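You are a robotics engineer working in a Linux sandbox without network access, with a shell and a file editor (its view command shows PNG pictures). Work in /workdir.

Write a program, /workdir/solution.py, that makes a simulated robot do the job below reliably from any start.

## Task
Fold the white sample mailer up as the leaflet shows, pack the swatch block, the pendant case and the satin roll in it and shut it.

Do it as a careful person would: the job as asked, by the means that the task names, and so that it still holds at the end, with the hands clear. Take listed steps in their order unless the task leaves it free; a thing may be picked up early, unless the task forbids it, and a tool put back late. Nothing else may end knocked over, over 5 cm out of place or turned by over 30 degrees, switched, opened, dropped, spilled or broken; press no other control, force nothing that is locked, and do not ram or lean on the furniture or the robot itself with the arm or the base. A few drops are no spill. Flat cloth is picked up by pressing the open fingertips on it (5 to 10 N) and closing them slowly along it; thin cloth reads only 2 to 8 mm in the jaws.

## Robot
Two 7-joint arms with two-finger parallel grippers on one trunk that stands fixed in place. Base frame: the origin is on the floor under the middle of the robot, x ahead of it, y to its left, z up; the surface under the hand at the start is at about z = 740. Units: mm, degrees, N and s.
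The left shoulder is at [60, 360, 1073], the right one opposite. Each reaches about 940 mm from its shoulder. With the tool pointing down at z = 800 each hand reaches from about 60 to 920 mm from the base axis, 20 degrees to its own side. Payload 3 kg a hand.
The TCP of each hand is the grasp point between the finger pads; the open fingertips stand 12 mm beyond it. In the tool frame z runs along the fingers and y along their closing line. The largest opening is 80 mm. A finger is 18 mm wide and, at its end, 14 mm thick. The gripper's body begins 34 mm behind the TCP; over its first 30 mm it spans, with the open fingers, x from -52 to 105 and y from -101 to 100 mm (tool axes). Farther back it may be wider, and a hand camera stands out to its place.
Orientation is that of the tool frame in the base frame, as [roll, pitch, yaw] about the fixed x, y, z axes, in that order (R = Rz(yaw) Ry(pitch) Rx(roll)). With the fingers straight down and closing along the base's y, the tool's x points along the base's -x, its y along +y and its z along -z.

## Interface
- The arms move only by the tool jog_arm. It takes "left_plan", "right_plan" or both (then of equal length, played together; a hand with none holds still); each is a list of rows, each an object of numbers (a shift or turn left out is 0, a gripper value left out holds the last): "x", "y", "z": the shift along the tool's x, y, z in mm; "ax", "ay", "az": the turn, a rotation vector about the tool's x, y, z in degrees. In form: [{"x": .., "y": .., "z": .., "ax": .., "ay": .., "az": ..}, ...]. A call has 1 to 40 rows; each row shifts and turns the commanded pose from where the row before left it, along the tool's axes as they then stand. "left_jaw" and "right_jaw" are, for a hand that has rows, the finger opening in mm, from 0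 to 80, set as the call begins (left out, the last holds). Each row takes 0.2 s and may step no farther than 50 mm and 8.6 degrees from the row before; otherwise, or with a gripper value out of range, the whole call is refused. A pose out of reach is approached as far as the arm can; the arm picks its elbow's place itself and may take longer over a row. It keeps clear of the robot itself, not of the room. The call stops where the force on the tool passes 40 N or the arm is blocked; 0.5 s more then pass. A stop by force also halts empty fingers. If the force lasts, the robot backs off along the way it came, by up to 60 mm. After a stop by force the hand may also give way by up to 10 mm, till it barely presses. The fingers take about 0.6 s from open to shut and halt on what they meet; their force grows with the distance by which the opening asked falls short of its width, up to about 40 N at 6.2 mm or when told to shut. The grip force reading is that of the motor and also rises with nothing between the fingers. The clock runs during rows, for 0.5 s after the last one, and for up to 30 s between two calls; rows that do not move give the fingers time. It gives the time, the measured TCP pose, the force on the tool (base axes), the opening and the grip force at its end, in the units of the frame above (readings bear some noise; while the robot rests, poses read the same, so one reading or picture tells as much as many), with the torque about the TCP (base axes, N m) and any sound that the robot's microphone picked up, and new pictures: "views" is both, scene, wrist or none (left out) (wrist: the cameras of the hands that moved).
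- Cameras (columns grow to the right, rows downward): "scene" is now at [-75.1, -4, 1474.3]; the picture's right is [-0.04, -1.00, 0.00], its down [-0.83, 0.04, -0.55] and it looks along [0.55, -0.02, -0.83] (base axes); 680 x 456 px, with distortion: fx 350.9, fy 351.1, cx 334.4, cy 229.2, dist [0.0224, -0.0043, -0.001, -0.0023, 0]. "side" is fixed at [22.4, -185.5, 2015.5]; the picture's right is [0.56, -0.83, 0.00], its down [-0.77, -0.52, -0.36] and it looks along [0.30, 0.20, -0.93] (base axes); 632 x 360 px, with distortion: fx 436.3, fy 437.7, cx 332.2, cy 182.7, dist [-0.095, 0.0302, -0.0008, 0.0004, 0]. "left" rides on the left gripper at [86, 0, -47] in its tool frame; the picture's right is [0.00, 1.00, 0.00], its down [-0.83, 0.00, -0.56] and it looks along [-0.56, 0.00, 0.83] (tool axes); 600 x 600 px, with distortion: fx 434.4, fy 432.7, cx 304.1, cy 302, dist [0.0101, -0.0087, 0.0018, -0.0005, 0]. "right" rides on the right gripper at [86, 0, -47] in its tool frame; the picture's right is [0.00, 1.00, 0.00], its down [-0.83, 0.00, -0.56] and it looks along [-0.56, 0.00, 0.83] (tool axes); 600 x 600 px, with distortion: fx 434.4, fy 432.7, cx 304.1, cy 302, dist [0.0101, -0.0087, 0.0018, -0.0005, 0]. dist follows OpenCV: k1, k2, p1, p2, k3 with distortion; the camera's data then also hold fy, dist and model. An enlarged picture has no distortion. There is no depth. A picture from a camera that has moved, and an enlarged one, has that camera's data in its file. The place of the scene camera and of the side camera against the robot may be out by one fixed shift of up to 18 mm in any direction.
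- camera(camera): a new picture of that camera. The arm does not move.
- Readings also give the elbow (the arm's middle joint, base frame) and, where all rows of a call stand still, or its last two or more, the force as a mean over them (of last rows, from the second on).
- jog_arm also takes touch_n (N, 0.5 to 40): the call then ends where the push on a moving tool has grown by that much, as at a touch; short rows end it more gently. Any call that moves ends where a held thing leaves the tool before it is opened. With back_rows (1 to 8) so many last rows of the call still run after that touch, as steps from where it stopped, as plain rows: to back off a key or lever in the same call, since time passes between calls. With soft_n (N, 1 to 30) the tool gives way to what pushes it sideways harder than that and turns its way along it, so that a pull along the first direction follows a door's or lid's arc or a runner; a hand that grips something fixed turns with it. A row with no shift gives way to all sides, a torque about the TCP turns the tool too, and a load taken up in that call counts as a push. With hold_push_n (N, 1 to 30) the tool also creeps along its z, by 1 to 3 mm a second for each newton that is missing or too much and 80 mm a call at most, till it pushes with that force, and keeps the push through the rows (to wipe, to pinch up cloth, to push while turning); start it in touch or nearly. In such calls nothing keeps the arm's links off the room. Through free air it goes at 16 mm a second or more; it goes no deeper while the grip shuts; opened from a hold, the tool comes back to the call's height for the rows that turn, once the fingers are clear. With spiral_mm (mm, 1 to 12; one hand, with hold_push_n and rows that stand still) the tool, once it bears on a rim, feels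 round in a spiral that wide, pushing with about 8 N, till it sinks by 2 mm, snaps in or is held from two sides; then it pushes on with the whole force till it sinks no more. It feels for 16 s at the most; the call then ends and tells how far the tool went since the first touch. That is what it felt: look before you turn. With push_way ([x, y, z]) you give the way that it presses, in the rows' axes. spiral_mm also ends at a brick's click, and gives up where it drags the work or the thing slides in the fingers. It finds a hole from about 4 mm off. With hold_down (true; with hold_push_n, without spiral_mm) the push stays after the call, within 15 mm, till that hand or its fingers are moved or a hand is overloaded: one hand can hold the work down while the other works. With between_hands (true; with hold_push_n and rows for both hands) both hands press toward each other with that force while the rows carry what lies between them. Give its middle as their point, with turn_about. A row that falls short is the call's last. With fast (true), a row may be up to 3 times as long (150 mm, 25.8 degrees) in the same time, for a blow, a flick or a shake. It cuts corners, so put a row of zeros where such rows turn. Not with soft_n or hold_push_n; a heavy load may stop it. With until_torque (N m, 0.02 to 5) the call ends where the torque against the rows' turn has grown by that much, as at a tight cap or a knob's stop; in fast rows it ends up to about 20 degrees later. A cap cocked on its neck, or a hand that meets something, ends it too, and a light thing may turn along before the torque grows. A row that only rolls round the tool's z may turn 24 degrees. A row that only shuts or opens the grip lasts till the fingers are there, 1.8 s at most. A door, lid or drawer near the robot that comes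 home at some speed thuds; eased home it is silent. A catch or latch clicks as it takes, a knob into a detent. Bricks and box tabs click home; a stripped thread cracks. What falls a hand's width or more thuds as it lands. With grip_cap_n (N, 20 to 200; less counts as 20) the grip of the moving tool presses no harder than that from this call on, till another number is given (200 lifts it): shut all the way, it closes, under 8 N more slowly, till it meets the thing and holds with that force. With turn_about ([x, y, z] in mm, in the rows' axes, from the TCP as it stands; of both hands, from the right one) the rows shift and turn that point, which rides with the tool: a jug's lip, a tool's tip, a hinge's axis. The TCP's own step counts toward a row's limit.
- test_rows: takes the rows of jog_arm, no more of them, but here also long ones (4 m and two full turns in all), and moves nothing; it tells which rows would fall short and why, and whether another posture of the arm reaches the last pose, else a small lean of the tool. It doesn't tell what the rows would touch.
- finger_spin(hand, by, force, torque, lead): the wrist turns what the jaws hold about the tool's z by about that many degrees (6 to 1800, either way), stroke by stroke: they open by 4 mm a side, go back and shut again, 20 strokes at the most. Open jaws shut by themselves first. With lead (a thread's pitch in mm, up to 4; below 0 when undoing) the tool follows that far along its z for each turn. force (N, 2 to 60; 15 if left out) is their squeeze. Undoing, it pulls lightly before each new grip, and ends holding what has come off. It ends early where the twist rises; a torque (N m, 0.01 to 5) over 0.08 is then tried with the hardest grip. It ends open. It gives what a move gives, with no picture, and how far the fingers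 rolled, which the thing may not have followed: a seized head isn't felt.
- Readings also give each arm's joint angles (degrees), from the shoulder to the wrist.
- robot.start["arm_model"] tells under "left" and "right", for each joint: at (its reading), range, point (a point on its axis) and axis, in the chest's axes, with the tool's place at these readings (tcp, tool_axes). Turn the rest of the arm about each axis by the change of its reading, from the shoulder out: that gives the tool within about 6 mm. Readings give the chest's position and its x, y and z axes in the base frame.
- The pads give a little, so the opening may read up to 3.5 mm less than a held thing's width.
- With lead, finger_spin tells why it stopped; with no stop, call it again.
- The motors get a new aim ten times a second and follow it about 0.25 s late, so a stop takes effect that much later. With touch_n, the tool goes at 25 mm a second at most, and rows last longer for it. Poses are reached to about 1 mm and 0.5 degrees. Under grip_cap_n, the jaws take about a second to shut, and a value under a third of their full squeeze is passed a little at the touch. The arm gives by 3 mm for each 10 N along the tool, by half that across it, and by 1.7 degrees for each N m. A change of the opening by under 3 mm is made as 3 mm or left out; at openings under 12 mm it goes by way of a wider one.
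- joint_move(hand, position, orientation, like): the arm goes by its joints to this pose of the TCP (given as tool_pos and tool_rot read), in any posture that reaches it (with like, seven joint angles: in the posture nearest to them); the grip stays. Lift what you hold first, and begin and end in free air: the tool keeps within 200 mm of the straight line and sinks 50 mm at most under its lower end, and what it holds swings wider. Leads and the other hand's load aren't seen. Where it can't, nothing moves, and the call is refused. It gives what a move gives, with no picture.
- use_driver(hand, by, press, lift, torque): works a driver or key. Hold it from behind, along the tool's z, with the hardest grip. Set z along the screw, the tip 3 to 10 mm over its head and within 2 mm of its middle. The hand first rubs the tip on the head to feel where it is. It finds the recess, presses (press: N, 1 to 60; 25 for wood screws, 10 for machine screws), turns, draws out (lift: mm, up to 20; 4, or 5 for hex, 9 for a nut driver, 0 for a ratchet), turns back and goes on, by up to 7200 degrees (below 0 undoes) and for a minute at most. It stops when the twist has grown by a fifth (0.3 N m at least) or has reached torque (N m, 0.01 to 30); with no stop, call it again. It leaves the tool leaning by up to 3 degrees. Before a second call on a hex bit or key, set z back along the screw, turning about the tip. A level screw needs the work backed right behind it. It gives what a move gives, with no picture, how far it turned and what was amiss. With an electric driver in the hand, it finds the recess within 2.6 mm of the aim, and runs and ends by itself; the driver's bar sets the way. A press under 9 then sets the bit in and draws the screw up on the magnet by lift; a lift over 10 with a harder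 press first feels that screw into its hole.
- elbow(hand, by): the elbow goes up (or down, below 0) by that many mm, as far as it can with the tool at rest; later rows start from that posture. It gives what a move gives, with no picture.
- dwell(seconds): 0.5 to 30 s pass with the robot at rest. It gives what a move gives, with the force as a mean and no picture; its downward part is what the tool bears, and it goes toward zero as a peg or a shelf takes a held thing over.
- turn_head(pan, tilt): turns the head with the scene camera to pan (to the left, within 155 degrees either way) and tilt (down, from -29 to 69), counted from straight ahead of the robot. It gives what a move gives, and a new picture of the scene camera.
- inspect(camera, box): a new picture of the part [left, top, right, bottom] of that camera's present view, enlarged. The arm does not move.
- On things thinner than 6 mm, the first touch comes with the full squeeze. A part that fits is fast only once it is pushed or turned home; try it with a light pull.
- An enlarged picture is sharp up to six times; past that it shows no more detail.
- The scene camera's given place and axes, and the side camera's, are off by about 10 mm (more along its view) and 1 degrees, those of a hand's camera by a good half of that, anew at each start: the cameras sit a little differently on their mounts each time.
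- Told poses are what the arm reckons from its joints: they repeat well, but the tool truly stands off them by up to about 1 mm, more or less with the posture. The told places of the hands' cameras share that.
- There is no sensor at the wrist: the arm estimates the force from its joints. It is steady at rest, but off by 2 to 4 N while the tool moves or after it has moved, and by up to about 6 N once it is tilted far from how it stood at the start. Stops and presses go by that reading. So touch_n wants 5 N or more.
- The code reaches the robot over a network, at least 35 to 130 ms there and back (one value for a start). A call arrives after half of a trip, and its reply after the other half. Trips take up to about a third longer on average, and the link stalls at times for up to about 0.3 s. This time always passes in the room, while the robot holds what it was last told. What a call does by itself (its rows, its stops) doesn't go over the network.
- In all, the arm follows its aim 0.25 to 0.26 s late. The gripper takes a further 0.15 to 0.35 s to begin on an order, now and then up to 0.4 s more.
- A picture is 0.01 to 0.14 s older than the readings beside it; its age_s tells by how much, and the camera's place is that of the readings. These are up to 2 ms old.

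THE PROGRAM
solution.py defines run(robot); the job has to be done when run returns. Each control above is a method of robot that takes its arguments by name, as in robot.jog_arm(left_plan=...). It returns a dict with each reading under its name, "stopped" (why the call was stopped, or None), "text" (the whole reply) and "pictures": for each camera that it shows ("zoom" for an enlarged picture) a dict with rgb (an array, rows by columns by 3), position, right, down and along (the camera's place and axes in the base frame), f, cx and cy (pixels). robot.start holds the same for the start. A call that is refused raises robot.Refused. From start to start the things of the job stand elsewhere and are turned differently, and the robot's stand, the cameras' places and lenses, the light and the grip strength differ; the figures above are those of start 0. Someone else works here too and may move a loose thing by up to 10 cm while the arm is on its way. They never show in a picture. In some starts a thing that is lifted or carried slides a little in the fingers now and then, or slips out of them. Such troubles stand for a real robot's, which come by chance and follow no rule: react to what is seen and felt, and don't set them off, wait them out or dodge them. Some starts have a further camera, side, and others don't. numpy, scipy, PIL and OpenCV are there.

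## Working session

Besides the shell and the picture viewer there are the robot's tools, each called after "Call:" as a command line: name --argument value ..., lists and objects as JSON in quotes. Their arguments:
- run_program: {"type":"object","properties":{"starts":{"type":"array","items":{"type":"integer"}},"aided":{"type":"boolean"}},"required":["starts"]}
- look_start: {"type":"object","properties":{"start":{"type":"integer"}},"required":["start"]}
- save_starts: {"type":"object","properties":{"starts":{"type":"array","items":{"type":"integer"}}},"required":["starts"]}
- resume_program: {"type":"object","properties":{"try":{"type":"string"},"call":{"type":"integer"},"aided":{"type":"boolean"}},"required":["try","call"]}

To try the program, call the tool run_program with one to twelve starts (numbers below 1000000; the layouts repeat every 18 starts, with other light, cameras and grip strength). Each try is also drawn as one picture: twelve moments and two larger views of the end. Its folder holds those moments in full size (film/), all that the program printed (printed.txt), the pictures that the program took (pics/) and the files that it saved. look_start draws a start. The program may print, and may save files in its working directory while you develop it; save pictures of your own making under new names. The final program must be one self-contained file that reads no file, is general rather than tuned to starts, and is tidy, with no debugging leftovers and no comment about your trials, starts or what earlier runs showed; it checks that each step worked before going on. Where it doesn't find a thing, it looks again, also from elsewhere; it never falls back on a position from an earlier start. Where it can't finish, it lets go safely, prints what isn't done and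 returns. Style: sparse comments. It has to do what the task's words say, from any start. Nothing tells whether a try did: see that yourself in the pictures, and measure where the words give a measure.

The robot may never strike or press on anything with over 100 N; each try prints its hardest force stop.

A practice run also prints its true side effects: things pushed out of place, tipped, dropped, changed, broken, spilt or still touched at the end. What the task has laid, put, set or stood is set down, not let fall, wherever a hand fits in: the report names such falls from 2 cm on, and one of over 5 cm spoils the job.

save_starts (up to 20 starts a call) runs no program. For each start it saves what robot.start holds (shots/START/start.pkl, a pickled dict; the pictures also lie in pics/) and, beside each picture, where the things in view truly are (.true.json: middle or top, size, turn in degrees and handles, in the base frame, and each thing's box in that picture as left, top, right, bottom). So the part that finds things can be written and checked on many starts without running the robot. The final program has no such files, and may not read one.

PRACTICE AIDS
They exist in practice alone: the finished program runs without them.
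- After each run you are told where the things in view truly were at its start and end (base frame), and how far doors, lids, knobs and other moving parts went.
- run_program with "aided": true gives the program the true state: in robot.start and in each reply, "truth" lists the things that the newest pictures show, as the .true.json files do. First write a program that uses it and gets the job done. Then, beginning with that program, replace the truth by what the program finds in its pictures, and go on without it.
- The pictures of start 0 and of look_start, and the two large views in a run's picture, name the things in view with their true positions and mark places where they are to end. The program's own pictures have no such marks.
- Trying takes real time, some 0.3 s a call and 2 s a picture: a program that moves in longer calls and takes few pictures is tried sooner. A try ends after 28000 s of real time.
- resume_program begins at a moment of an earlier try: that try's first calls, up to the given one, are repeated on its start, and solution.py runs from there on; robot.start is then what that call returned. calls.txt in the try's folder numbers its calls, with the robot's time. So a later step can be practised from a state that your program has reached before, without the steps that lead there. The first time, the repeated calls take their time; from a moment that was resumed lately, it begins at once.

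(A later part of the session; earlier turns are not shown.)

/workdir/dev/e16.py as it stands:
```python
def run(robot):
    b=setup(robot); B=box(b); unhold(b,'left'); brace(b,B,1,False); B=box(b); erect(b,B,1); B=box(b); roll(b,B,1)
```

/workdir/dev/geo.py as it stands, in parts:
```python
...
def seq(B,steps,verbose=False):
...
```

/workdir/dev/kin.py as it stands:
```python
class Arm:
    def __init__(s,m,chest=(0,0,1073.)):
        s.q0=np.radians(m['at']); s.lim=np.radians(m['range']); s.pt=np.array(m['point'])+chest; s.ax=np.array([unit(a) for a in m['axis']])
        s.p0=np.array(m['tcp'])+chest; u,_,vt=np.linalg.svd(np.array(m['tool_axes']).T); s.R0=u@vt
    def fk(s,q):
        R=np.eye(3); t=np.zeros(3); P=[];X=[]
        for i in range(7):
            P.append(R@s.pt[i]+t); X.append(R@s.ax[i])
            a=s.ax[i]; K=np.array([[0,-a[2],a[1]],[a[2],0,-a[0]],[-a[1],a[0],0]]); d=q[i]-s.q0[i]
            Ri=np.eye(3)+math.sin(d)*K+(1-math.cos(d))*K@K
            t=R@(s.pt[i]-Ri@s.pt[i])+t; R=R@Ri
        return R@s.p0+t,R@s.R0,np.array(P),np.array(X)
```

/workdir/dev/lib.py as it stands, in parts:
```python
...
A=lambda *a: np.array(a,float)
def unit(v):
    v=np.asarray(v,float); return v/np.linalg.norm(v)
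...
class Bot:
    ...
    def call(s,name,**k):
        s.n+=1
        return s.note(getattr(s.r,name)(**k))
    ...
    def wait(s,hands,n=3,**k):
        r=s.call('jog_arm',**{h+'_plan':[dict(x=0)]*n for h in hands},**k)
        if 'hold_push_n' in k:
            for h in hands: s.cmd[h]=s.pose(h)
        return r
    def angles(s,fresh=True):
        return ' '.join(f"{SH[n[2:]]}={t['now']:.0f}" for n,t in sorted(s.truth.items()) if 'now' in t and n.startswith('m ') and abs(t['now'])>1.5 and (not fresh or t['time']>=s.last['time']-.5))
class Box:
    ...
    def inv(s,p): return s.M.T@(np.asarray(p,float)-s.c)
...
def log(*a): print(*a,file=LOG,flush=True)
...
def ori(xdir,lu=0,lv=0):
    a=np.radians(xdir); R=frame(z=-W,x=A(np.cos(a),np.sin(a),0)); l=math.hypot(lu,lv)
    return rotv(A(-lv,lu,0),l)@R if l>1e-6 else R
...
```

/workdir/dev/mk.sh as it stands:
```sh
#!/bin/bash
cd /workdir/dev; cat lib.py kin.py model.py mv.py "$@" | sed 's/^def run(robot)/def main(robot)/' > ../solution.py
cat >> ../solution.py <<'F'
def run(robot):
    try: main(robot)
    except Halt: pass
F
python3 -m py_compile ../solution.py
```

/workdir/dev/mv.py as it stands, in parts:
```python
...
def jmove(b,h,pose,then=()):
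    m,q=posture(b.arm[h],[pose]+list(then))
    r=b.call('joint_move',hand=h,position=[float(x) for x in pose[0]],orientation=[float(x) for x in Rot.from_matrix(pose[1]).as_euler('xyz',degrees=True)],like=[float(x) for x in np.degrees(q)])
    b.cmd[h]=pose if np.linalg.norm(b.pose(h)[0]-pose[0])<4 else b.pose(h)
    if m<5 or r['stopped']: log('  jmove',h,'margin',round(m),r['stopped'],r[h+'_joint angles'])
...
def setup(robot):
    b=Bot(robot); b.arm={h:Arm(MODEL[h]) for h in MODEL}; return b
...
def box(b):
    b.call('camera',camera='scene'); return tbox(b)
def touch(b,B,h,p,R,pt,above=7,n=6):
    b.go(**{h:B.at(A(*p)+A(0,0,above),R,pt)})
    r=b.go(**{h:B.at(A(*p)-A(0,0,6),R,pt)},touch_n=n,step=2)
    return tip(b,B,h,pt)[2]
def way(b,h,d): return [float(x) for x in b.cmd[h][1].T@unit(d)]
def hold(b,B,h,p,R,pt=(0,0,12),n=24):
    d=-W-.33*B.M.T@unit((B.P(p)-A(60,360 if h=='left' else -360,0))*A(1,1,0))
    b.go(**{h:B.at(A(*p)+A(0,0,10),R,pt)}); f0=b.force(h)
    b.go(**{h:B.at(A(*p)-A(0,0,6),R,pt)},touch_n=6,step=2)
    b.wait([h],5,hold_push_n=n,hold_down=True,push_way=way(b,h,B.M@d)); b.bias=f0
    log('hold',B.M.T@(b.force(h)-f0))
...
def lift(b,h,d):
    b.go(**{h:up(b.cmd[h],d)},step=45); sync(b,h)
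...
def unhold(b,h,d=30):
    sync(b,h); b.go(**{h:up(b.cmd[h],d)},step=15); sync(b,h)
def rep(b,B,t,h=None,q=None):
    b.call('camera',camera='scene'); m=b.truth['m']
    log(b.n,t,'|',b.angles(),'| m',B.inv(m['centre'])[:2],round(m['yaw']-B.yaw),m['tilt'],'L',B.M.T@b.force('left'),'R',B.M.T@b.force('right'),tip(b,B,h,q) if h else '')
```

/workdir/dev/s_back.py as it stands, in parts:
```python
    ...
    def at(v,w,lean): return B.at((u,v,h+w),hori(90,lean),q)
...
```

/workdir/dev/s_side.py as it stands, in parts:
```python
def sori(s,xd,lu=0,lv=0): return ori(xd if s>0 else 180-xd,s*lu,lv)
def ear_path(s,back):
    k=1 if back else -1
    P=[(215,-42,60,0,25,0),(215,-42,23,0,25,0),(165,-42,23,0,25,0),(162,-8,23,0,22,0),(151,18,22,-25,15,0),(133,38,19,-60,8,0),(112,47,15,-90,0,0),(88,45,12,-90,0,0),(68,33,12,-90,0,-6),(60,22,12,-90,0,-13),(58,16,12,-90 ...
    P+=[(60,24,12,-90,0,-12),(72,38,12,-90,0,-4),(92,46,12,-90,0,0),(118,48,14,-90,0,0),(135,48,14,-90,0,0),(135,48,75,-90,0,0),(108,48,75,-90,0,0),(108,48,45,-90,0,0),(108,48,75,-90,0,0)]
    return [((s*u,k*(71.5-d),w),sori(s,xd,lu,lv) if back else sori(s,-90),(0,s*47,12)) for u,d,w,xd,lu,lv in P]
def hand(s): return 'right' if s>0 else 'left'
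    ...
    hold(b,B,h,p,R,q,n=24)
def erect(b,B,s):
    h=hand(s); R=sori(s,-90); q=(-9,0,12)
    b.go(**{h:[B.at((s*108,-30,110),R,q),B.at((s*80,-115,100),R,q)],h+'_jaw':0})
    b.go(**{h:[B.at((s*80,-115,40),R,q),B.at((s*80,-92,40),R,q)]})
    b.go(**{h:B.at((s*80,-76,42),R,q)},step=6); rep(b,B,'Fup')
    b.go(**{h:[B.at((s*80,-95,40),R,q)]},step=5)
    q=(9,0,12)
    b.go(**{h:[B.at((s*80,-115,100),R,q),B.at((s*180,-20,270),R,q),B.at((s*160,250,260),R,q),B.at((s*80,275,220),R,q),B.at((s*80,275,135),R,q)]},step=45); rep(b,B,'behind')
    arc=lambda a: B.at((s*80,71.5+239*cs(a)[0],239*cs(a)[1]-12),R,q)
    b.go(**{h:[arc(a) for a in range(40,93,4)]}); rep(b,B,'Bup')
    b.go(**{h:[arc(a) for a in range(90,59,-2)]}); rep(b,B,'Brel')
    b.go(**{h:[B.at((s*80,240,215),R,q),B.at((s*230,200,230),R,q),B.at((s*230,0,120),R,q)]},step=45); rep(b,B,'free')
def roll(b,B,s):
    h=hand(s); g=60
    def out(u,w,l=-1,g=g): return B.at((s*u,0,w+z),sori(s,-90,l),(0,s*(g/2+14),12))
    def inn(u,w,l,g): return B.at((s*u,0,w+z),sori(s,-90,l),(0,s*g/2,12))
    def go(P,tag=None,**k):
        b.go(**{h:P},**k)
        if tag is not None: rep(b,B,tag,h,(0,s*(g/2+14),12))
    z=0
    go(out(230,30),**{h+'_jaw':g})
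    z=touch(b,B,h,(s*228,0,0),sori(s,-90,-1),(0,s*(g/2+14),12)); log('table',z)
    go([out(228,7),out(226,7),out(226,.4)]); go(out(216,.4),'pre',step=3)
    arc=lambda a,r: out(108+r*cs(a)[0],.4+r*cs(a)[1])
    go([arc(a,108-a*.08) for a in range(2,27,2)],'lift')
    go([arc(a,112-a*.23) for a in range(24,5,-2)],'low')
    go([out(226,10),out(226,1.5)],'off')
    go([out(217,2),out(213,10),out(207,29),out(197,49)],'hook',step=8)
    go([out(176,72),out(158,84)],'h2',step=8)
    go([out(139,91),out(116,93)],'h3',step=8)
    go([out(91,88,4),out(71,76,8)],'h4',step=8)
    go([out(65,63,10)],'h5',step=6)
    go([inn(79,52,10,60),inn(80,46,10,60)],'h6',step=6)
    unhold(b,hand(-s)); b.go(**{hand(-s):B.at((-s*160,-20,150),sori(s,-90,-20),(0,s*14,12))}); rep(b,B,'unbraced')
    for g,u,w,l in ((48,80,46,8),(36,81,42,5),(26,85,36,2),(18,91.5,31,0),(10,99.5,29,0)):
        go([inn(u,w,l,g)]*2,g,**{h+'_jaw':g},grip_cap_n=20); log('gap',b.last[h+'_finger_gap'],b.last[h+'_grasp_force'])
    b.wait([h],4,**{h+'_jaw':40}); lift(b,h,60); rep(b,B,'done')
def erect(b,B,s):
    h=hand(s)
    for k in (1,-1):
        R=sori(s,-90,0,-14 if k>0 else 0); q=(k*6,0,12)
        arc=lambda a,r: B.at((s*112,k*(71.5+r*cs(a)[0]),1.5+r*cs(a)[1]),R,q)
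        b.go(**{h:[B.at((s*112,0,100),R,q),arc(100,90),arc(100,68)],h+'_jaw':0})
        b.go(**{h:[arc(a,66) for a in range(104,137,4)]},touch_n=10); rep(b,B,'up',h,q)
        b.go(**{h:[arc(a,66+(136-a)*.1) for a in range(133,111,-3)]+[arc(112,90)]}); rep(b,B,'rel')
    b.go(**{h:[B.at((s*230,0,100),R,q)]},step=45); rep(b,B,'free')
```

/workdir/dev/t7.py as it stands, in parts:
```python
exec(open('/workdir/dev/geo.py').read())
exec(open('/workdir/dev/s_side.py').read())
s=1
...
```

View /workdir/runs/039_start3/film/11_182s.png

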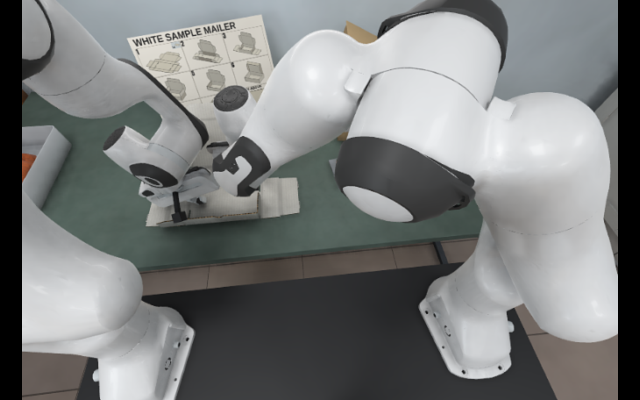

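```bash
cd /workdir; sed -i "s/R=sori(s,-90,0,-14 if k>0 else 0); q=(k\*6,0,12)/R=sori(s,-90,14,-14 if k>0 else 0); q=(k*6,0,12)/; s/B.at((s\*112,0,100),R,q),arc(100,90)/B.at((s*135,0,90),R,q),arc(100,88)/" dev/s_side.py; sed -i 's/out(91,88,4),out(71,76,8)/out(91,88,8),out(71,76,12)/; s/out(65,63,10)/out(65,63,12)/; s/inn(79,52,10,60),inn(80,46,10,60)/inn(79,52,14,60),inn(80,46,14,60)/' dev/s_side.py; dev/mk.sh s_front.py s_back.py s_side.py e16.py
```

```text
(no output)
```

Call:
resume_program --try "037_start3" --call 114 --aided true

```text
start 3: the program ran to its end; ended at 188 s after 12 calls; force stops 1, the hardest at 41 N; side effects: sample mailer is still touched; sample mailer right back ear is still touched; picture: runs/040_start3/film.png
truly, at the start (base frame, mm): white sample mailer middle [355.0, 95.0, 741.0], turned -101.0 degrees; swatch block middle [497.0, -161.0, 758.0], turned 12.0 degrees; white sample mailer inside top [359.0, 94.0, 743.0], turned -101.0 degrees; pendant case middle [510.0, -245.0, 758.0], turned 5.0 degrees; satin roll middle [522.0, -329.0, 758.0], turned 9.0 degrees; white sample mailer back wall middle [452.0, 76.0, 741.0], turned to -0.0 degrees (shut 90.0, open 0.0); mailing box lid middle [797.0, -336.0, 900.0], turned to 25.8 degrees (shut 0.0, open 125.0); white sample mailer lid middle [546.0, 58.0, 741.0], turned to 0.0 degrees (shut 90.0, open 0.0); white sample mailer left lid wing middle [572.0, 172.0, 741.0], turned to 0.0 degrees (shut 90.0, open 0.0); white sample mailer left back ear middle [477.0, 211.0, 741.0], turned to 0.0 degrees (shut 90.0, open 0.0); white sample mailer right lid wing middle [527.0, -57.0, 741.0], turned to 0.0 degrees (shut 90.0, open 0.0); white sample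 mailer right back ear middle [424.0, -58.0, 741.0], turned to 0.0 degrees (shut 90.0, open 0.0); white sample mailer tuck flap middle [637.0, 40.0, 741.0], turned to 0.0 degrees (shut 90.0, open 0.0); white sample mailer left outer wall middle [381.0, 228.0, 741.0], turned to 0.0 degrees (shut 90.0, open 0.0); white sample mailer right outer wall middle [329.0, -37.0, 741.0], turned to 0.0 degrees (shut 90.0, open 0.0); white sample mailer left wall top middle [387.0, 257.0, 741.0], turned to 0.0 degrees (shut 90.0, open 0.0)
truly, at the end (base frame, mm): white sample mailer middle [423.0, 220.0, 752.0], turned -93.0 degrees; swatch block middle [497.0, -161.0, 758.0], turned 12.0 degrees; white sample mailer inside top [427.0, 220.0, 753.0], turned -93.0 degrees; pendant case middle [510.0, -245.0, 758.0], turned 5.0 degrees; satin roll middle [522.0, -329.0, 758.0], turned 9.0 degrees; white sample mailer right back ear middle [489.0, 109.0, 800.0], turned to 79.0 degrees (shut 90.0, open 0.0); white sample mailer left outer wall middle [429.0, 355.0, 743.0], turned to 2.1 degrees (shut 90.0, open 0.0); white sample mailer right outer wall middle [416.0, 86.0, 762.0], turned to 0.1 degrees (shut 90.0, open 0.0); white sample mailer left wall top middle [431.0, 385.0, 741.0], turned to 2.4 degrees (shut 90.0, open 0.0); white sample mailer right wall top middle [415.0, 56.0, 764.0], turned to 0.2 degrees (shut 90.0, open 0.0); white sample mailer left front ear middle [351.0, 362.0, 766.0], turned to -0.9 degrees (shut 90.0, open 0.0); white sample mailer front wall middle [345.0, 226.0, 777.0], turned to 75.5 degrees (shut 90.0, open 0.0); white sample mailer right front ear middle [371.0, 119.0, 792.0], turned to 88.0 degrees (shut 90.0, open 0.0); white sample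 mailer left back ear middle [520.0, 353.0, 757.0], turned to 0.0 degrees (shut 90.0, open 0.0); white sample mailer back wall middle [515.0, 217.0, 769.0], turned to 39.3 degrees (shut 90.0, open 0.0); white sample mailer right inner wall middle [413.0, 27.0, 767.0], turned to -0.0 degrees (shut 90.0, open 0.0)
truly, parts that move: white sample mailer back wall turns from 90 (shut) to 0 (open) degrees: -0 at the start, -0 to 62.1 on the way, 39.3 at the end; mailing box lid turns from 0 (shut) to 125 (open) degrees: 25.8 at the start, 25.8 to 25.8 on the way, 25.8 at the end; white sample mailer lid turns from 90 (shut) to 0 (open) degrees: 0 at the start, 0 to 0 on the way, 0 at the end; white sample mailer left lid wing turns from 90 (shut) to 0 (open) degrees: 0 at the start, 0 to 0 on the way, 0 at the end; white sample mailer left back ear turns from 90 (shut) to 0 (open) degrees: 0 at the start, -0.8 to 0 on the way, 0 at the end; white sample mailer right lid wing turns from 90 (shut) to 0 (open) degrees: 0 at the start, -0.7 to 0 on the way, -0.7 at the end; white sample mailer right back ear turns from 90 (shut) to 0 (open) degrees: 0 at the start, 0 to 83.4 on the way, 79 at the end; white sample mailer tuck flap turns from 90 (shut) to 0 (open) degrees: 0 at the start, 0 to 0 on the way, 0 at the end
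```

```bash
cd /workdir; d=$(ls -d runs/* | tail -1); cat $d/log.txt
```

```text
hold [ 0.5  3.5 21.7]
10 up | B=62 F=76 Rbe=83 Rfe=88 | m [0. 0.] 0 0 L [-0.9  2.3 22.8] R [-0.5 -3.1  7.2] [111.4  22.5  50.8]
  stopped: 11 stopped in row 9 (left hand): the force on the tool passed its limit at 41 N (the readings are from 
HALT B=39 F=76 Lo=2 Lt=2 Rbe=79 Rfe=88 [423.0, 220.0, 752.0] -93.0
```

```bash
cd /workdir; tail -8 runs/040_start3/calls.txt; cat > dev/e17.py <<'E'
def run(robot):
    b=setup(robot); b.call('camera',camera='right'); b.call('inspect',camera='right',box=[180,300,420,540]); b.call('camera',camera='left'); log(b.angles())
E
dev/mk.sh e17.py
```

```text
119 178.7 s jog_arm
120 180.2 s jog_arm
121 180.3 s camera
122 182.2 s jog_arm
123 185.2 s jog_arm
124 185.2 s camera
125 187.9 s jog_arm
126 188.0 s camera
```

Call:
resume_program --try "040_start3" --call 124 --aided true

```text
start 3: the program ran to its end; ended at 185 s after 3 calls; force stops 0; side effects: sample mailer is still touched; sample mailer right back ear is still touched; picture: runs/041_start3/film.png
truly, at the start (base frame, mm): white sample mailer middle [355.0, 95.0, 741.0], turned -101.0 degrees; swatch block middle [497.0, -161.0, 758.0], turned 12.0 degrees; white sample mailer inside top [359.0, 94.0, 743.0], turned -101.0 degrees; pendant case middle [510.0, -245.0, 758.0], turned 5.0 degrees; satin roll middle [522.0, -329.0, 758.0], turned 9.0 degrees; white sample mailer back wall middle [452.0, 76.0, 741.0], turned to -0.0 degrees (shut 90.0, open 0.0); mailing box lid middle [797.0, -336.0, 900.0], turned to 25.8 degrees (shut 0.0, open 125.0); white sample mailer lid middle [546.0, 58.0, 741.0], turned to 0.0 degrees (shut 90.0, open 0.0); white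 sample mailer left lid wing middle [572.0, 172.0, 741.0], turned to 0.0 degrees (shut 90.0, open 0.0); white sample mailer left back ear middle [477.0, 211.0, 741.0], turned to 0.0 degrees (shut 90.0, open 0.0); white sample mailer right lid wing middle [527.0, -57.0, 741.0], turned to 0.0 degrees (shut 90.0, open 0.0); white sample mailer right back ear middle [424.0, -58.0, 741.0], turned to 0.0 degrees (shut 90.0, open 0.0); white sample mailer tuck flap middle [637.0, 40.0, 741.0], turned to 0.0 degrees (shut 90.0, open 0.0); white sample mailer left outer wall middle [381.0, 228.0, 741.0], turned to 0.0 degrees (shut 90.0, open 0.0); white sample mailer right outer wall middle [329.0, -37.0, 741.0], turned to 0.0 degrees (shut 90.0, open 0.0); white sample mailer left wall top middle [387.0, 257.0, 741.0], turned to 0.0 degrees (shut 90.0, open 0.0)
truly, at the end (base frame, mm): white sample mailer middle [428.0, 221.0, 741.0], turned -90.0 degrees; swatch block middle [497.0, -161.0, 758.0], turned 12.0 degrees; white sample mailer inside top [432.0, 221.0, 743.0], turned -90.0 degrees; pendant case middle [510.0, -245.0, 758.0], turned 5.0 degrees; satin roll middle [522.0, -329.0, 758.0], turned 9.0 degrees; white sample mailer right back ear middle [482.0, 112.0, 779.0], turned to 83.4 degrees (shut 90.0, open 0.0); white sample mailer left outer wall middle [429.0, 356.0, 742.0], turned to 0.2 degrees (shut 90.0, open 0.0); white sample mailer right outer wall middle [427.0, 86.0, 742.0], turned to 0.1 degrees (shut 90.0, open 0.0); white sample mailer right front ear middle [380.0, 115.0, 774.0], turned to 88.0 degrees (shut 90.0, open 0.0); white sample mailer right wall top middle [427.0, 56.0, 742.0], turned to 0.2 degrees (shut 90.0, open 0.0); white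 sample mailer left wall top middle [429.0, 386.0, 742.0], turned to -0.0 degrees (shut 90.0, open 0.0); white sample mailer left front ear middle [350.0, 358.0, 766.0], turned to -0.9 degrees (shut 90.0, open 0.0); white sample mailer right inner wall middle [426.0, 27.0, 742.0], turned to -0.0 degrees (shut 90.0, open 0.0); white sample mailer left back ear middle [512.0, 357.0, 764.0], turned to -0.8 degrees (shut 90.0, open 0.0); white sample mailer front wall middle [350.0, 222.0, 767.0], turned to 75.5 degrees (shut 90.0, open 0.0); white sample mailer back wall middle [512.0, 220.0, 765.0], turned to 62.1 degrees (shut 90.0, open 0.0)
truly, parts that move: white sample mailer back wall turns from 90 (shut) to 0 (open) degrees: -0 at the start, -0 to 62.1 on the way, 62.1 at the end; mailing box lid turns from 0 (shut) to 125 (open) degrees: 25.8 at the start, 25.8 to 25.8 on the way, 25.8 at the end; white sample mailer lid turns from 90 (shut) to 0 (open) degrees: 0 at the start, 0 to 0 on the way, 0 at the end; white sample mailer left lid wing turns from 90 (shut) to 0 (open) degrees: 0 at the start, 0 to 0 on the way, 0 at the end; white sample mailer left back ear turns from 90 (shut) to 0 (open) degrees: 0 at the start, -0.8 to 0 on the way, -0.8 at the end; white sample mailer right lid wing turns from 90 (shut) to 0 (open) degrees: 0 at the start, -0.7 to 0 on the way, -0.7 at the end; white sample mailer right back ear turns from 90 (shut) to 0 (open) degrees: 0 at the start, 0 to 83.4 on the way, 83.4 at the end; white sample mailer tuck flap turns from 90 (shut) to 0 (open) degrees: 0 at the start, 0 to 0 on the way, 0 at the end
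```

```bash
cd /workdir; d=$(ls -d runs/* | tail -1); cat $d/log.txt; ls $d/pics | tail -6; cat > dev/mon.py <<'E'
import sys,glob
from PIL import Image
fs=sys.argv[2:]; H=int(sys.argv[1]); im=[Image.open(f).convert('RGB') for f in fs]; im=[m.resize((m.width*H//m.height,H)) for m in im]
n=len(im); c=n if n<=3 else (n+1)//2 if n<=8 else 4; w=max(m.width for m in im)
o=Image.new('RGB',(w*c,H*((n+c-1)//c)))
for i,m in enumerate(im): o.paste(m,(i%c*w,i//c*H))
o.save('/workdir/pics/a.png')
E
python3 dev/mon.py 500 $(ls $d/pics/*.png | tail -3)
```

```text
B=62 F=76 Rbe=83 Rfe=88
156_right.json
156_right.png
157_zoom.json
157_zoom.png
158_left.json
158_left.png
```

View /workdir/pics/a.png

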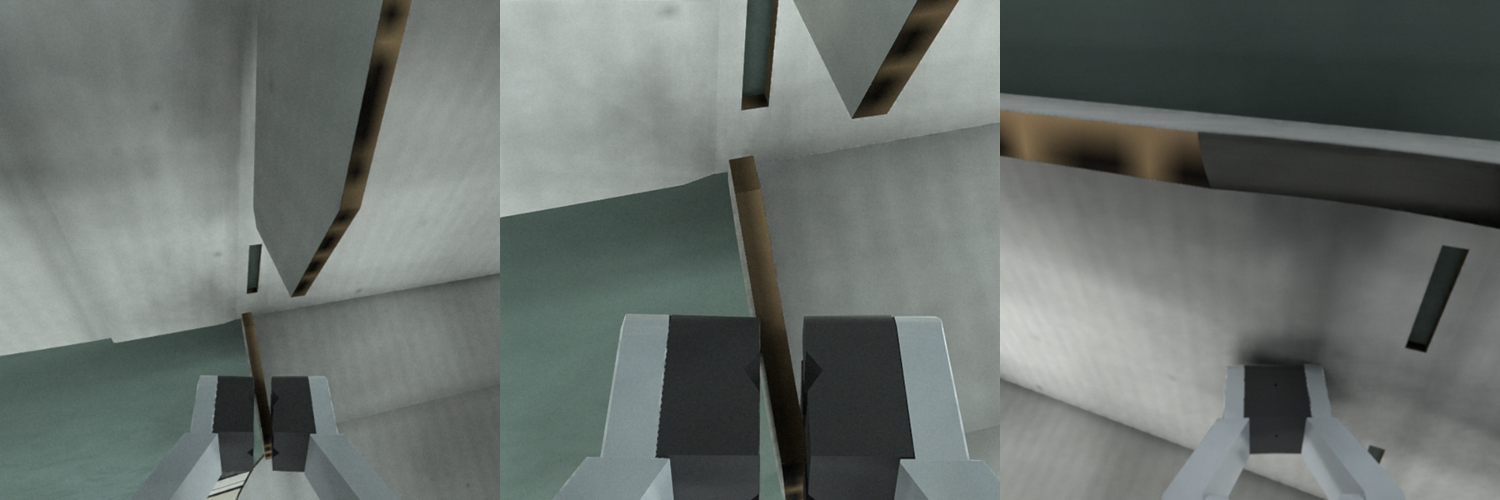

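```bash
cd /workdir; python3 - <<'E'
s=open('/workdir/dev/s_side.py').read()
s=s.replace("""def erect(b,B,s):
    h=hand(s)
""","""def erect(b,B,s):
    h=hand(s); b.wait([h],1,**{h+'_jaw':0})
""")
open('/workdir/dev/s_side.py','w').write(s)
E
dev/mk.sh s_front.py s_back.py s_side.py e16.py
```

```text
(no output)
```

Call:
resume_program --try "037_start3" --call 114 --aided true

```text
start 3: the program ran to its end; ended at 229 s after 50 calls; force stops 1, the hardest at 45 N; side effects: sample mailer right inner is still touched; picture: runs/042_start3/film.png
truly, at the start (base frame, mm): white sample mailer middle [355.0, 95.0, 741.0], turned -101.0 degrees; swatch block middle [497.0, -161.0, 758.0], turned 12.0 degrees; white sample mailer inside top [359.0, 94.0, 743.0], turned -101.0 degrees; pendant case middle [510.0, -245.0, 758.0], turned 5.0 degrees; satin roll middle [522.0, -329.0, 758.0], turned 9.0 degrees; white sample mailer back wall middle [452.0, 76.0, 741.0], turned to -0.0 degrees (shut 90.0, open 0.0); mailing box lid middle [797.0, -336.0, 900.0], turned to 25.8 degrees (shut 0.0, open 125.0); white sample mailer lid middle [546.0, 58.0, 741.0], turned to 0.0 degrees (shut 90.0, open 0.0); white sample mailer left lid wing middle [572.0, 172.0, 741.0], turned to 0.0 degrees (shut 90.0, open 0.0); white sample mailer left back ear middle [477.0, 211.0, 741.0], turned to 0.0 degrees (shut 90.0, open 0.0); white sample mailer right lid wing middle [527.0, -57.0, 741.0], turned to 0.0 degrees (shut 90.0, open 0.0); white sample mailer right back ear middle [424.0, -58.0, 741.0], turned to 0.0 degrees (shut 90.0, open 0.0); white sample mailer tuck flap middle [637.0, 40.0, 741.0], turned to 0.0 degrees (shut 90.0, open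 0.0); white sample mailer left outer wall middle [381.0, 228.0, 741.0], turned to 0.0 degrees (shut 90.0, open 0.0); white sample mailer right outer wall middle [329.0, -37.0, 741.0], turned to 0.0 degrees (shut 90.0, open 0.0); white sample mailer left wall top middle [387.0, 257.0, 741.0], turned to 0.0 degrees (shut 90.0, open 0.0)
truly, at the end (base frame, mm): white sample mailer middle [427.0, 212.0, 741.0], turned -90.0 degrees; swatch block middle [497.0, -161.0, 758.0], turned 12.0 degrees; white sample mailer inside top [431.0, 212.0, 743.0], turned -90.0 degrees; pendant case middle [510.0, -245.0, 758.0], turned 5.0 degrees; satin roll middle [522.0, -329.0, 758.0], turned 9.0 degrees; white sample mailer right wall top middle [427.0, 110.0, 797.0], turned to 48.4 degrees (shut 90.0, open 0.0); white sample mailer right inner wall middle [427.0, 138.0, 798.0], turned to 40.1 degrees (shut 90.0, open 0.0); white sample mailer right outer wall middle [427.0, 105.0, 768.0], turned to 93.2 degrees (shut 90.0, open 0.0); white sample mailer right back ear middle [475.0, 119.0, 773.0], turned to 111.9 degrees (shut 90.0, open 0.0); white sample mailer right front ear middle [381.0, 116.0, 773.0], turned to 105.5 degrees (shut 90.0, open 0.0); white sample mailer right lid wing middle [528.0, 96.0, 864.0], turned to -0.7 degrees (shut 90.0, open 0.0); white sample mailer back wall middle [504.0, 212.0, 768.0], turned to 77.7 degrees (shut 90.0, open 0.0); white sample mailer front wall middle [350.0, 212.0, 767.0], turned to 78.0 degrees (shut 90.0, open 0.0); white sample mailer left lid wing middle [527.0, 329.0, 864.0], turned to 0.1 degrees (shut 90.0, open 0.0); white sample mailer lid middle [527.0, 212.0, 861.0], turned to -1.4 degrees (shut 90.0, open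 0.0); white sample mailer left front ear middle [349.0, 349.0, 766.0], turned to -0.9 degrees (shut 90.0, open 0.0)
truly, parts that move: white sample mailer back wall turns from 90 (shut) to 0 (open) degrees: -0 at the start, -0 to 90 on the way, 77.7 at the end; mailing box lid turns from 0 (shut) to 125 (open) degrees: 25.8 at the start, 25.8 to 25.8 on the way, 25.8 at the end; white sample mailer lid turns from 90 (shut) to 0 (open) degrees: 0 at the start, -1.4 to 0 on the way, -1.4 at the end; white sample mailer left lid wing turns from 90 (shut) to 0 (open) degrees: 0 at the start, 0 to 0.1 on the way, 0.1 at the end; white sample mailer left back ear turns from 90 (shut) to 0 (open) degrees: 0 at the start, -0.8 to 0 on the way, -0.8 at the end; white sample mailer right lid wing turns from 90 (shut) to 0 (open) degrees: 0 at the start, -0.7 to 0 on the way, -0.7 at the end; white sample mailer right back ear turns from 90 (shut) to 0 (open) degrees: 0 at the start, 0 to 125.9 on the way, 111.9 at the end; white sample mailer tuck flap turns from 90 (shut) to 0 (open) degrees: 0 at the start, 0 to 0 on the way, 0 at the end
```

```bash
cd /workdir; d=$(ls -d runs/* | tail -1); cat $d/log.txt
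```

```text
hold [ 2.5  3.4 21.7]
11 up | B=90 Rbe=75 Rfe=88 | m [0. 0.] 0 0 L [ 1.1  1.7 23.5] R [ 1.3 -0.   2.8] [111.6  25.1  49.7]
13 rel | B=67 F=76 Rbe=74 Rfe=88 | m [-0. -1.] 0 0 L [ 0.6  2.1 22.7] R [ 0.8  1.2 -0.7] 
16 up | B=67 F=90 Rbe=74 Rfe=87 | m [-0. -1.] 0 0 L [ 1.   0.9 23.8] R [-0.5 -0.3  2.5] [112.9 -22.9  49. ]
18 rel | B=67 F=76 Rbe=74 Rfe=87 | m [-0. -1.] 0 0 L [ 1.1  1.7 23.5] R [ 0.   0.5 -1.4] 
20 free | B=67 F=76 Rbe=74 | m [-0. -1.] 0 0 L [ 0.7  1.2 23.5] R [-0.3 -0.7 -0.3] 
table 0.4103584485000056
27 pre | B=67 F=76 Rbe=74 | m [0. 0.] 0 0 L [ 0.7  0.8 23.8] R [ 6.9 -0.3  0.4] [218.9   1.1   0.5]
29 lift | B=67 F=76 Rbe=74 Ri=13 Ro=12 Rt=14 | m [0. 0.] 0 0 L [ 0.1  0.9 23.5] R [ 7.9 -1.7 -0.8] [205.9   0.8  46.5]
31 low | B=67 F=76 Rbe=74 Ri=3 Ro=3 Rt=3 | m [0. 0.] 0 0 L [ 0.3  0.6 24. ] R [1.2 1.2 0.9] [218.6   0.8  12.2]
33 off | B=67 F=76 | m [0. 0.] 0 0 L [ 0.   0.6 23.7] R [ 1.6 -1.1 -0.6] [226.5   0.4   1.5]
35 hook | B=67 F=76 Rbe=74 Ri=16 Ro=8 Rt=25 | m [0. 0.] 0 0 L [-0.8  0.2 23.8] R [ 6.6  0.1 -0.9] [199.4   0.9  48.7]
37 h2 | B=67 F=76 Rbe=74 Ri=14 Ro=31 Rt=43 | m [-1.  0.] 0 0 L [-0.2  0.3 24.1] R [ 2.9  1.  -1.6] [159.    1.2  83.8]
39 h3 | B=67 F=76 Rbe=74 Rfe=87 Ri=14 Ro=52 Rt=53 | m [-1.  0.] 0 0 L [-0.1  0.1 24.1] R [3.6 2.7 0.2] [116.3   0.8  93. ]
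41 h4 | B=67 F=76 Rbe=99 Rfe=87 Ri=16 Ro=78 Rt=63 | m [-1.  0.] 0 0 L [-0.5  0.9 23.2] R [-0.2 -0.1  4.6] [70.1  0.8 78. ]
43 h5 | B=70 F=77 Rbe=110 Rfe=95 Ri=23 Ro=85 Rt=60 | m [-1.  0.] 0 0 L [ 0.   0.2 24. ] R [-3.6  0.  12.4] [61.2  0.9 70.5]
  SHORT right 16.8 ['time: 224.6']
45 h6 | B=73 F=77 Rbe=118 Rfe=100 Ri=36 Ro=90 Rt=50 | m [0. 0.] 0 0 L [ 0.1  0.6 23.7] R [-11.6  -1.8  26.5] [57.8  1.1 65.8]
48 unbraced | B=79 F=79 Rbe=126 Rfe=105 Ri=45 Ro=93 Rt=48 | m [ 6. -0.] 0 0 L [-0.1  0.1  1.2] R [-5.4 -1.6 19.5] 
  stopped: 49 stopped in row 3 (right hand): the force on the tool passed its limit at 45 N (the readings are from
HALT B=78 F=78 Rbe=112 Rfe=106 Ri=40 Ro=93 Rt=48 [427.0, 212.0, 741.0] -90.0
```

```bash
cd /workdir; grep -H -E "F=1[3-7][0-9]" runs/*/log.txt runs/*/printed.txt 2>/dev/null | cut -c1-220 | head -30; grep -h -o -E "(front|back) wall turns[^;]*" runs/*/*.txt | sort | uniq -c | head
```

```text
runs/025_start3/log.txt:22 130 | F=130 | m [357.0, 94.0, 741.0] -101.0 0 F [ 4.5  0.3 25.1] [-2.3  0.2  4.9]
runs/025_start3/log.txt:27 166 | F=143 Lfe=-11 Rfe=-11 | m [367.0, 95.0, 741.0] -100.0 0 F [ 0.5 -1.4 -3.1] [-5.8 -2.9 29.3]
runs/025_start3/log.txt:29 pressed | F=140 Lfe=-14 Rfe=-14 | m [377.0, 94.0, 741.0] -100.0 0 F [-0.7 -0.5 -2.8] [1.4 1.6 4.1]
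runs/026_start3/log.txt:18 end | F=133 Lfe=-1 Rfe=-1 | m [0.8 6.3] 1 0 L [-0.2 -0.4 -1.8] R [ 0.5 -1.6  4.4] [ 38.6 -40.3  30.9]
runs/027_start3/log.txt:18 end | F=135 Lfe=-1 Rfe=-1 | m [-0.2  6.1] 1 0 L [-0.1  0.2 -1.5] R [-0.9 -1.2  6.1] [ 37.7 -40.9  27.7]
runs/031_start3/log.txt:36 65 | B=3 F=135 lid=43 tuck=5 | m [  -4.7 -110. ] -2 3 L [-0.6  9.4  7. ] R [-0.3 -4.1  0.5] [ 0.7 93.2 42.4]
```

```bash
cd /workdir; cat > dev/t7.py <<'E'
exec(open('/workdir/dev/geo.py').read())
exec(open('/workdir/dev/s_side.py').read())
cs=lambda a:(np.cos(np.radians(a)),np.sin(np.radians(a)))
for c in ((430,220),(520,300)):
  B=Box(c,-90)
  for hl,hv in ((14,-14),(22,-14)):
    H=((-110,24,47.5),sori(-1,-90,hl,hv),(6,0,12),0)
    a=dict(F=76,B=90,Rfe=88,Rbe=80,Lbe=85)
    steps=[]
    for (u,w,l),g in (((218,1,0),56),((139,100,0),56),((84,105,10),56),((52,58,12),56),((58,38,8),40),((85,19,0),10)):
        steps.append((a,{'left':H,'right':((u,12,w),sori(1,-90,l),(0,g/2+14,12),g)}))
    print(c,hl,hv,seq(B,steps,c==(430,220) and hl==14))
    for back in (1,0):
        print('  ear',back,seq(B,[(a,{'left':H,'right':(*x,80)}) for x in ear_path(1,back)[:17]]))
  H=((90,0,3),sori(-1,-90,-20),(0,-14,12),0)
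  print('left ear',seq(B,[(dict(F=76,B=65),{'right':H,'left':(*x,80)}) for x in ear_path(-1,1)[:17]]))
E
python3 dev/t7.py
```

```text
    {'F': 76, 'B': 90, 'Rfe': 88, 'Rbe': 80, 'Lbe': 85}  l [-11  15  22 150  93   6 -83] tab 59 fing card 3 bbox/Lw arm 12| r [ 35  30   3 135  -6  16  45] tab 19 fing card 16 fing/Ri arm 89| hh 182 body aa 233
    {'F': 76, 'B': 90, 'Rfe': 88, 'Rbe': 80, 'Lbe': 85}  l [  5  14   5 150  94  10 -82] tab 59 fing card 3 bbox/Lw arm 13| r [ 45  21   1 127  -1  32  47] tab 118 fing card 20 bbox/Rw arm 64| hh 107 body aa 116
    {'F': 76, 'B': 90, 'Rfe': 88, 'Rbe': 80, 'Lbe': 85}  l [  9  14   1 150  94  11 -82] tab 59 fing card 3 bbox/Lw arm 13| r [ 47  25   3 124  13  25  38] tab 107 fing card 6 bbox/Rw arm 42| hh 66 body aa 80
    {'F': 76, 'B': 90, 'Rfe': 88, 'Rbe': 80, 'Lbe': 85}  l [ 11  14   0 151  94  11 -82] tab 59 fing card 3 bbox/Lw arm 13| r [ 50  34   2 118  18  20  35] tab 57 fing card 6 bbox/Rw arm 22| hh 27 body aa 82
    {'F': 76, 'B': 90, 'Rfe': 88, 'Rbe': 80, 'Lbe': 85}  l [ 11  14   0 151  94  11 -82] tab 59 fing card 3 bbox/Lw arm 13| r [ 54  36  -2 115  15  23  39] tab 46 fing card 3 fing/Rbe arm 16| hh 24 body aa 89
    {'F': 76, 'B': 90, 'Rfe': 88, 'Rbe': 80, 'Lbe': 85}  l [ 11  14   0 151  94  11 -82] tab 59 fing card 3 bbox/Lw arm 13| r [ 57  38  -6 112   7  30  47] tab 37 fing card -5 fing/Rbe arm 13| hh 26 body aa 81
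(430, 220) 14 -14 lim 23 aa 80 hh 24 card -5 tab 19 arm 12 liml 23 limr 39
  ear 1 lim 23 aa 86 hh 27 card -13 tab 23 arm 0 liml 23 limr 49
  ear 0 lim 20 aa 91 hh 33 card -10 tab 30 arm 12 liml 23 limr 20
(430, 220) 22 -14 lim 23 aa 103 hh 35 card -5 tab 19 arm 13 liml 23 limr 39
  ear 1 lim 23 aa 100 hh 37 card -13 tab 23 arm 0 liml 23 limr 49
  ear 0 lim 20 aa 109 hh 41 card -10 tab 30 arm 16 liml 23 limr 20
left ear lim 17 aa -5 hh 2 card -3 tab 16 arm 31 liml 17 limr 43
(520, 300) 14 -14 lim 35 aa 64 hh 24 card -5 tab 19 arm 13 liml 35 limr 43
  ear 1 lim 35 aa 69 hh 27 card -13 tab 23 arm 0 liml 35 limr 37
  ear 0 lim 35 aa 79 hh 33 card -10 tab 30 arm 28 liml 35 limr 43
(520, 300) 22 -14 lim 37 aa 103 hh 35 card -5 tab 19 arm 13 liml 37 limr 43
  ear 1 lim 37 aa 100 hh 37 card -13 tab 23 arm 0 liml 37 limr 37
  ear 0 lim 37 aa 109 hh 41 card -10 tab 30 arm 27 liml 37 limr 43
left ear lim 28 aa 10 hh 2 card -3 tab 16 arm 34 liml 28 limr 45
```

```bash
cd /workdir; cat > dev/s_side.py <<'E'
def sori(s,xd,lu=0,lv=0): return ori(xd if s>0 else 180-xd,s*lu,lv)
def hand(s): return 'right' if s>0 else 'left'
def ear_path(s,back):
    k=1 if back else -1
    P=[(215,-42,60,0,25,0),(215,-42,23,0,25,0),(165,-42,23,0,25,0),(162,-8,23,0,22,0),(151,18,22,-25,15,0),(133,38,19,-60,10,0),(112,47,19,-90,5,0),(88,45,17,-90,5,-3),(68,33,17,-90,5,-8),(60,22,17,-90,5,-13),(58,16,17,-90,5,-15)]
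    P+=[(60,24,17,-90,5,-12),(72,38,17,-90,5,-6),(92,46,17,-90,5,-3),(118,48,19,-90,5,0),(140,48,19,-90,5,0),(150,48,90,-90,10,0)]
    return [((s*u,k*(71.5-d),w),sori(s,xd,lu,lv) if back else sori(s,-90,5),(0,s*47,12)) for u,d,w,xd,lu,lv in P]
def brace(b,B,s,first=True):
    h=hand(s); R=sori(s,-90,20); p=(s*98,0,3); q=(0,-s*14,12)
    if first: jmove(b,h,B.at((s*150,-20,130),R,q),[B.at(p,R,q)])
    b.wait([h],1,**{h+'_jaw':0})
    b.go(**{h:[B.at((s*130,0,90),R,q),B.at((s*85,0,80),R,q)]})
    hold(b,B,h,(s*85,0,3),R,q,n=22)
def away(b,B,s):
    h=hand(s); unhold(b,h,20); p,R=b.cmd[h]; c=B.inv(p)
    b.go(**{h:[(B.P(c[0]+s*10,c[1],100),R),(B.P(s*200,0,110),R)]})
def ear(b,B,s,back):
    h=hand(s)
    P=[B.at(*x) for x in ear_path(s,back)]
    if back: jmove(b,h,B.at((s*230,100,130),sori(s,0,20),(0,s*47,12)),P)
    b.go(**{h:P[:3],h+'_jaw':80}); rep(b,B,'ear',h,(0,s*47,12))
    for i,j in ((3,5),(5,7),(7,11),(11,17)):
        b.go(**{h:P[i:j]},step=10); rep(b,B,j,h,(0,s*47,12))
def erect(b,B,s,k,stay=False):
    h=hand(s); b.wait([h],1,**{h+'_jaw':0})
    R=sori(s,-90,14,-14 if k>0 else 0); q=(k*6,0,12)
    arc=lambda a,r: B.at((s*110,k*(71.5+r*cs(a)[0]),1.5+r*cs(a)[1]),R,q)
    b.go(**{h:[B.at((s*135,0,90),R,q),arc(100,88),arc(100,68)]})
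    b.go(**{h:[arc(a,66) for a in range(104,137,4)]},touch_n=10); rep(b,B,'up',h,q)
    if stay:
        b.wait([h],5,hold_push_n=20,hold_down=True,push_way=way(b,h,B.M@(-W-.33*B.M.T@unit((b.cmd[h][0]-A(60,-s*360,0))*A(1,1,0))))); rep(b,B,'stay',h,q)
        return
    b.go(**{h:[arc(a,66+(136-a)*.1) for a in range(133,111,-3)]+[arc(112,90),B.at((s*160,0,100),R,q)]}); rep(b,B,'rel')
def roll(b,B,s):
    h=hand(s); g=56; v=10
    def out(u,w,l=-1,g=g): return B.at((s*u,v,w+z),sori(s,-90,l),(0,s*(g/2+14),12))
    def inn(u,w,l,g): return B.at((s*u,v,w+z),sori(s,-90,l),(0,s*g/2,12))
    def go(P,tag=None,**k):
        b.go(**{h:P},**k)
        if tag is not None: rep(b,B,tag,h,(0,s*(g/2+14),12))
    z=0
    go([out(200,90),out(230,30)],**{h+'_jaw':g})
    z=touch(b,B,h,(s*228,v,0),sori(s,-90,-1),(0,s*(g/2+14),12)); log('table',z)
    go([out(228,7),out(226,7),out(226,.4)]); go(out(216,.4),'pre',step=3)
    arc=lambda a,r,l=-1: out(108+r*cs(a)[0],.4+r*cs(a)[1],l)
    go([arc(a,108-min(a,20)*.08) for a in range(2,41,2)],40)
    go([arc(a,106) for a in range(44,77,4)],76)
    go([arc(a,105.5,(a-76)*.3) for a in range(80,101,4)],100)
    top=lambda a,r,l: out(108+r*cs(a)[0],54.5+r*cs(a)[1],l)
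    go([top(a,54,8) for a in range(118,151,8)],150)
    go([top(a,54,10) for a in range(158,183,8)],182)
    go([inn(69,43,10,g)],'h6',step=5)
    for g,u,w,l in ((44,70,39,8),(35,76,31,5),(26,84,25,2),(18,91.5,21.5,0),(10,99.5,20,0)):
        go([inn(u,w,l,g)]*2,g,**{h+'_jaw':g},grip_cap_n=20); log('gap',b.last[h+'_finger_gap'],b.last[h+'_grasp_force'])
    b.call('camera',camera=h)
    b.wait([h],4,**{h+'_jaw':40}); lift(b,h,60); rep(b,B,'done')
E
cat > dev/e16.py <<'E'
def run(robot):
    b=setup(robot); B=box(b); erect(b,B,1,1); away(b,B,-1); brace(b,B,1,False); B=box(b); ear(b,B,-1,1); B=box(b); erect(b,B,-1,1,True)
    away(b,B,1); B=box(b); erect(b,B,1,-1); B=box(b); roll(b,B,1)
E
dev/mk.sh s_front.py s_back.py s_side.py e16.py
```

```text
(no output)
```

Call:
resume_program --try "037_start3" --call 114 --aided true

```text
start 3: the program ran to its end; ended at 255 s after 67 calls; force stops 1, the hardest at 40 N; side effects: sample mailer left back ear is still touched; picture: runs/043_start3/film.png
truly, at the start (base frame, mm): white sample mailer middle [355.0, 95.0, 741.0], turned -101.0 degrees; swatch block middle [497.0, -161.0, 758.0], turned 12.0 degrees; white sample mailer inside top [359.0, 94.0, 743.0], turned -101.0 degrees; pendant case middle [510.0, -245.0, 758.0], turned 5.0 degrees; satin roll middle [522.0, -329.0, 758.0], turned 9.0 degrees; white sample mailer back wall middle [452.0, 76.0, 741.0], turned to -0.0 degrees (shut 90.0, open 0.0); mailing box lid middle [797.0, -336.0, 900.0], turned to 25.8 degrees (shut 0.0, open 125.0); white sample mailer lid middle [546.0, 58.0, 741.0], turned to 0.0 degrees (shut 90.0, open 0.0); white sample mailer left lid wing middle [572.0, 172.0, 741.0], turned to 0.0 degrees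 (shut 90.0, open 0.0); white sample mailer left back ear middle [477.0, 211.0, 741.0], turned to 0.0 degrees (shut 90.0, open 0.0); white sample mailer right lid wing middle [527.0, -57.0, 741.0], turned to 0.0 degrees (shut 90.0, open 0.0); white sample mailer right back ear middle [424.0, -58.0, 741.0], turned to 0.0 degrees (shut 90.0, open 0.0); white sample mailer tuck flap middle [637.0, 40.0, 741.0], turned to 0.0 degrees (shut 90.0, open 0.0); white sample mailer left outer wall middle [381.0, 228.0, 741.0], turned to 0.0 degrees (shut 90.0, open 0.0); white sample mailer right outer wall middle [329.0, -37.0, 741.0], turned to 0.0 degrees (shut 90.0, open 0.0); white sample mailer left wall top middle [387.0, 257.0, 741.0], turned to 0.0 degrees (shut 90.0, open 0.0)
truly, at the end (base frame, mm): white sample mailer middle [418.0, 224.0, 741.0], turned -86.0 degrees; swatch block middle [497.0, -161.0, 758.0], turned 12.0 degrees; white sample mailer inside top [422.0, 225.0, 743.0], turned -86.0 degrees; pendant case middle [510.0, -245.0, 758.0], turned 5.0 degrees; satin roll middle [522.0, -329.0, 758.0], turned 9.0 degrees; white sample mailer left back ear middle [450.0, 339.0, 766.0], turned to 77.0 degrees (shut 90.0, open 0.0); white sample mailer right back ear middle [469.0, 107.0, 766.0], turned to 61.7 degrees (shut 90.0, open 0.0); white sample mailer right outer wall middle [427.0, 90.0, 742.0], turned to -0.0 degrees (shut 90.0, open 0.0); white sample mailer right front ear middle [379.0, 112.0, 774.0], turned to 81.3 degrees (shut 90.0, open 0.0); white sample mailer left outer wall middle [410.0, 359.0, 741.0], turned to 0.0 degrees (shut 90.0, open 0.0); white sample mailer right wall top middle [429.0, 60.0, 742.0], turned to 11.9 degrees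 (shut 90.0, open 0.0); white sample mailer left wall top middle [408.0, 389.0, 742.0], turned to 0.6 degrees (shut 90.0, open 0.0); white sample mailer left lid wing middle [478.0, 345.0, 867.0], turned to 1.3 degrees (shut 90.0, open 0.0); white sample mailer right inner wall middle [431.0, 31.0, 748.0], turned to -1.3 degrees (shut 90.0, open 0.0); white sample mailer left inner wall middle [406.0, 418.0, 742.0], turned to 0.3 degrees (shut 90.0, open 0.0); white sample mailer left front ear middle [332.0, 356.0, 766.0], turned to -0.8 degrees (shut 90.0, open 0.0)
truly, parts that move: white sample mailer back wall turns from 90 (shut) to 0 (open) degrees: -0 at the start, -0 to 91.9 on the way, 91.8 at the end; mailing box lid turns from 0 (shut) to 125 (open) degrees: 25.8 at the start, 25.8 to 25.8 on the way, 25.8 at the end; white sample mailer lid turns from 90 (shut) to 0 (open) degrees: 0 at the start, -1 to 0 on the way, -0.4 at the end; white sample mailer left lid wing turns from 90 (shut) to 0 (open) degrees: 0 at the start, 0 to 1.4 on the way, 1.3 at the end; white sample mailer left back ear turns from 90 (shut) to 0 (open) degrees: 0 at the start, -0.8 to 162.8 on the way, 77 at the end; white sample mailer right lid wing turns from 90 (shut) to 0 (open) degrees: 0 at the start, -0.7 to 0 on the way, -0.7 at the end; white sample mailer right back ear turns from 90 (shut) to 0 (open) degrees: 0 at the start, 0 to 74.6 on the way, 61.7 at the end; white sample mailer tuck flap turns from 90 (shut) to 0 (open) degrees: 0 at the start, 0 to 0 on the way, 0 at the end
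```

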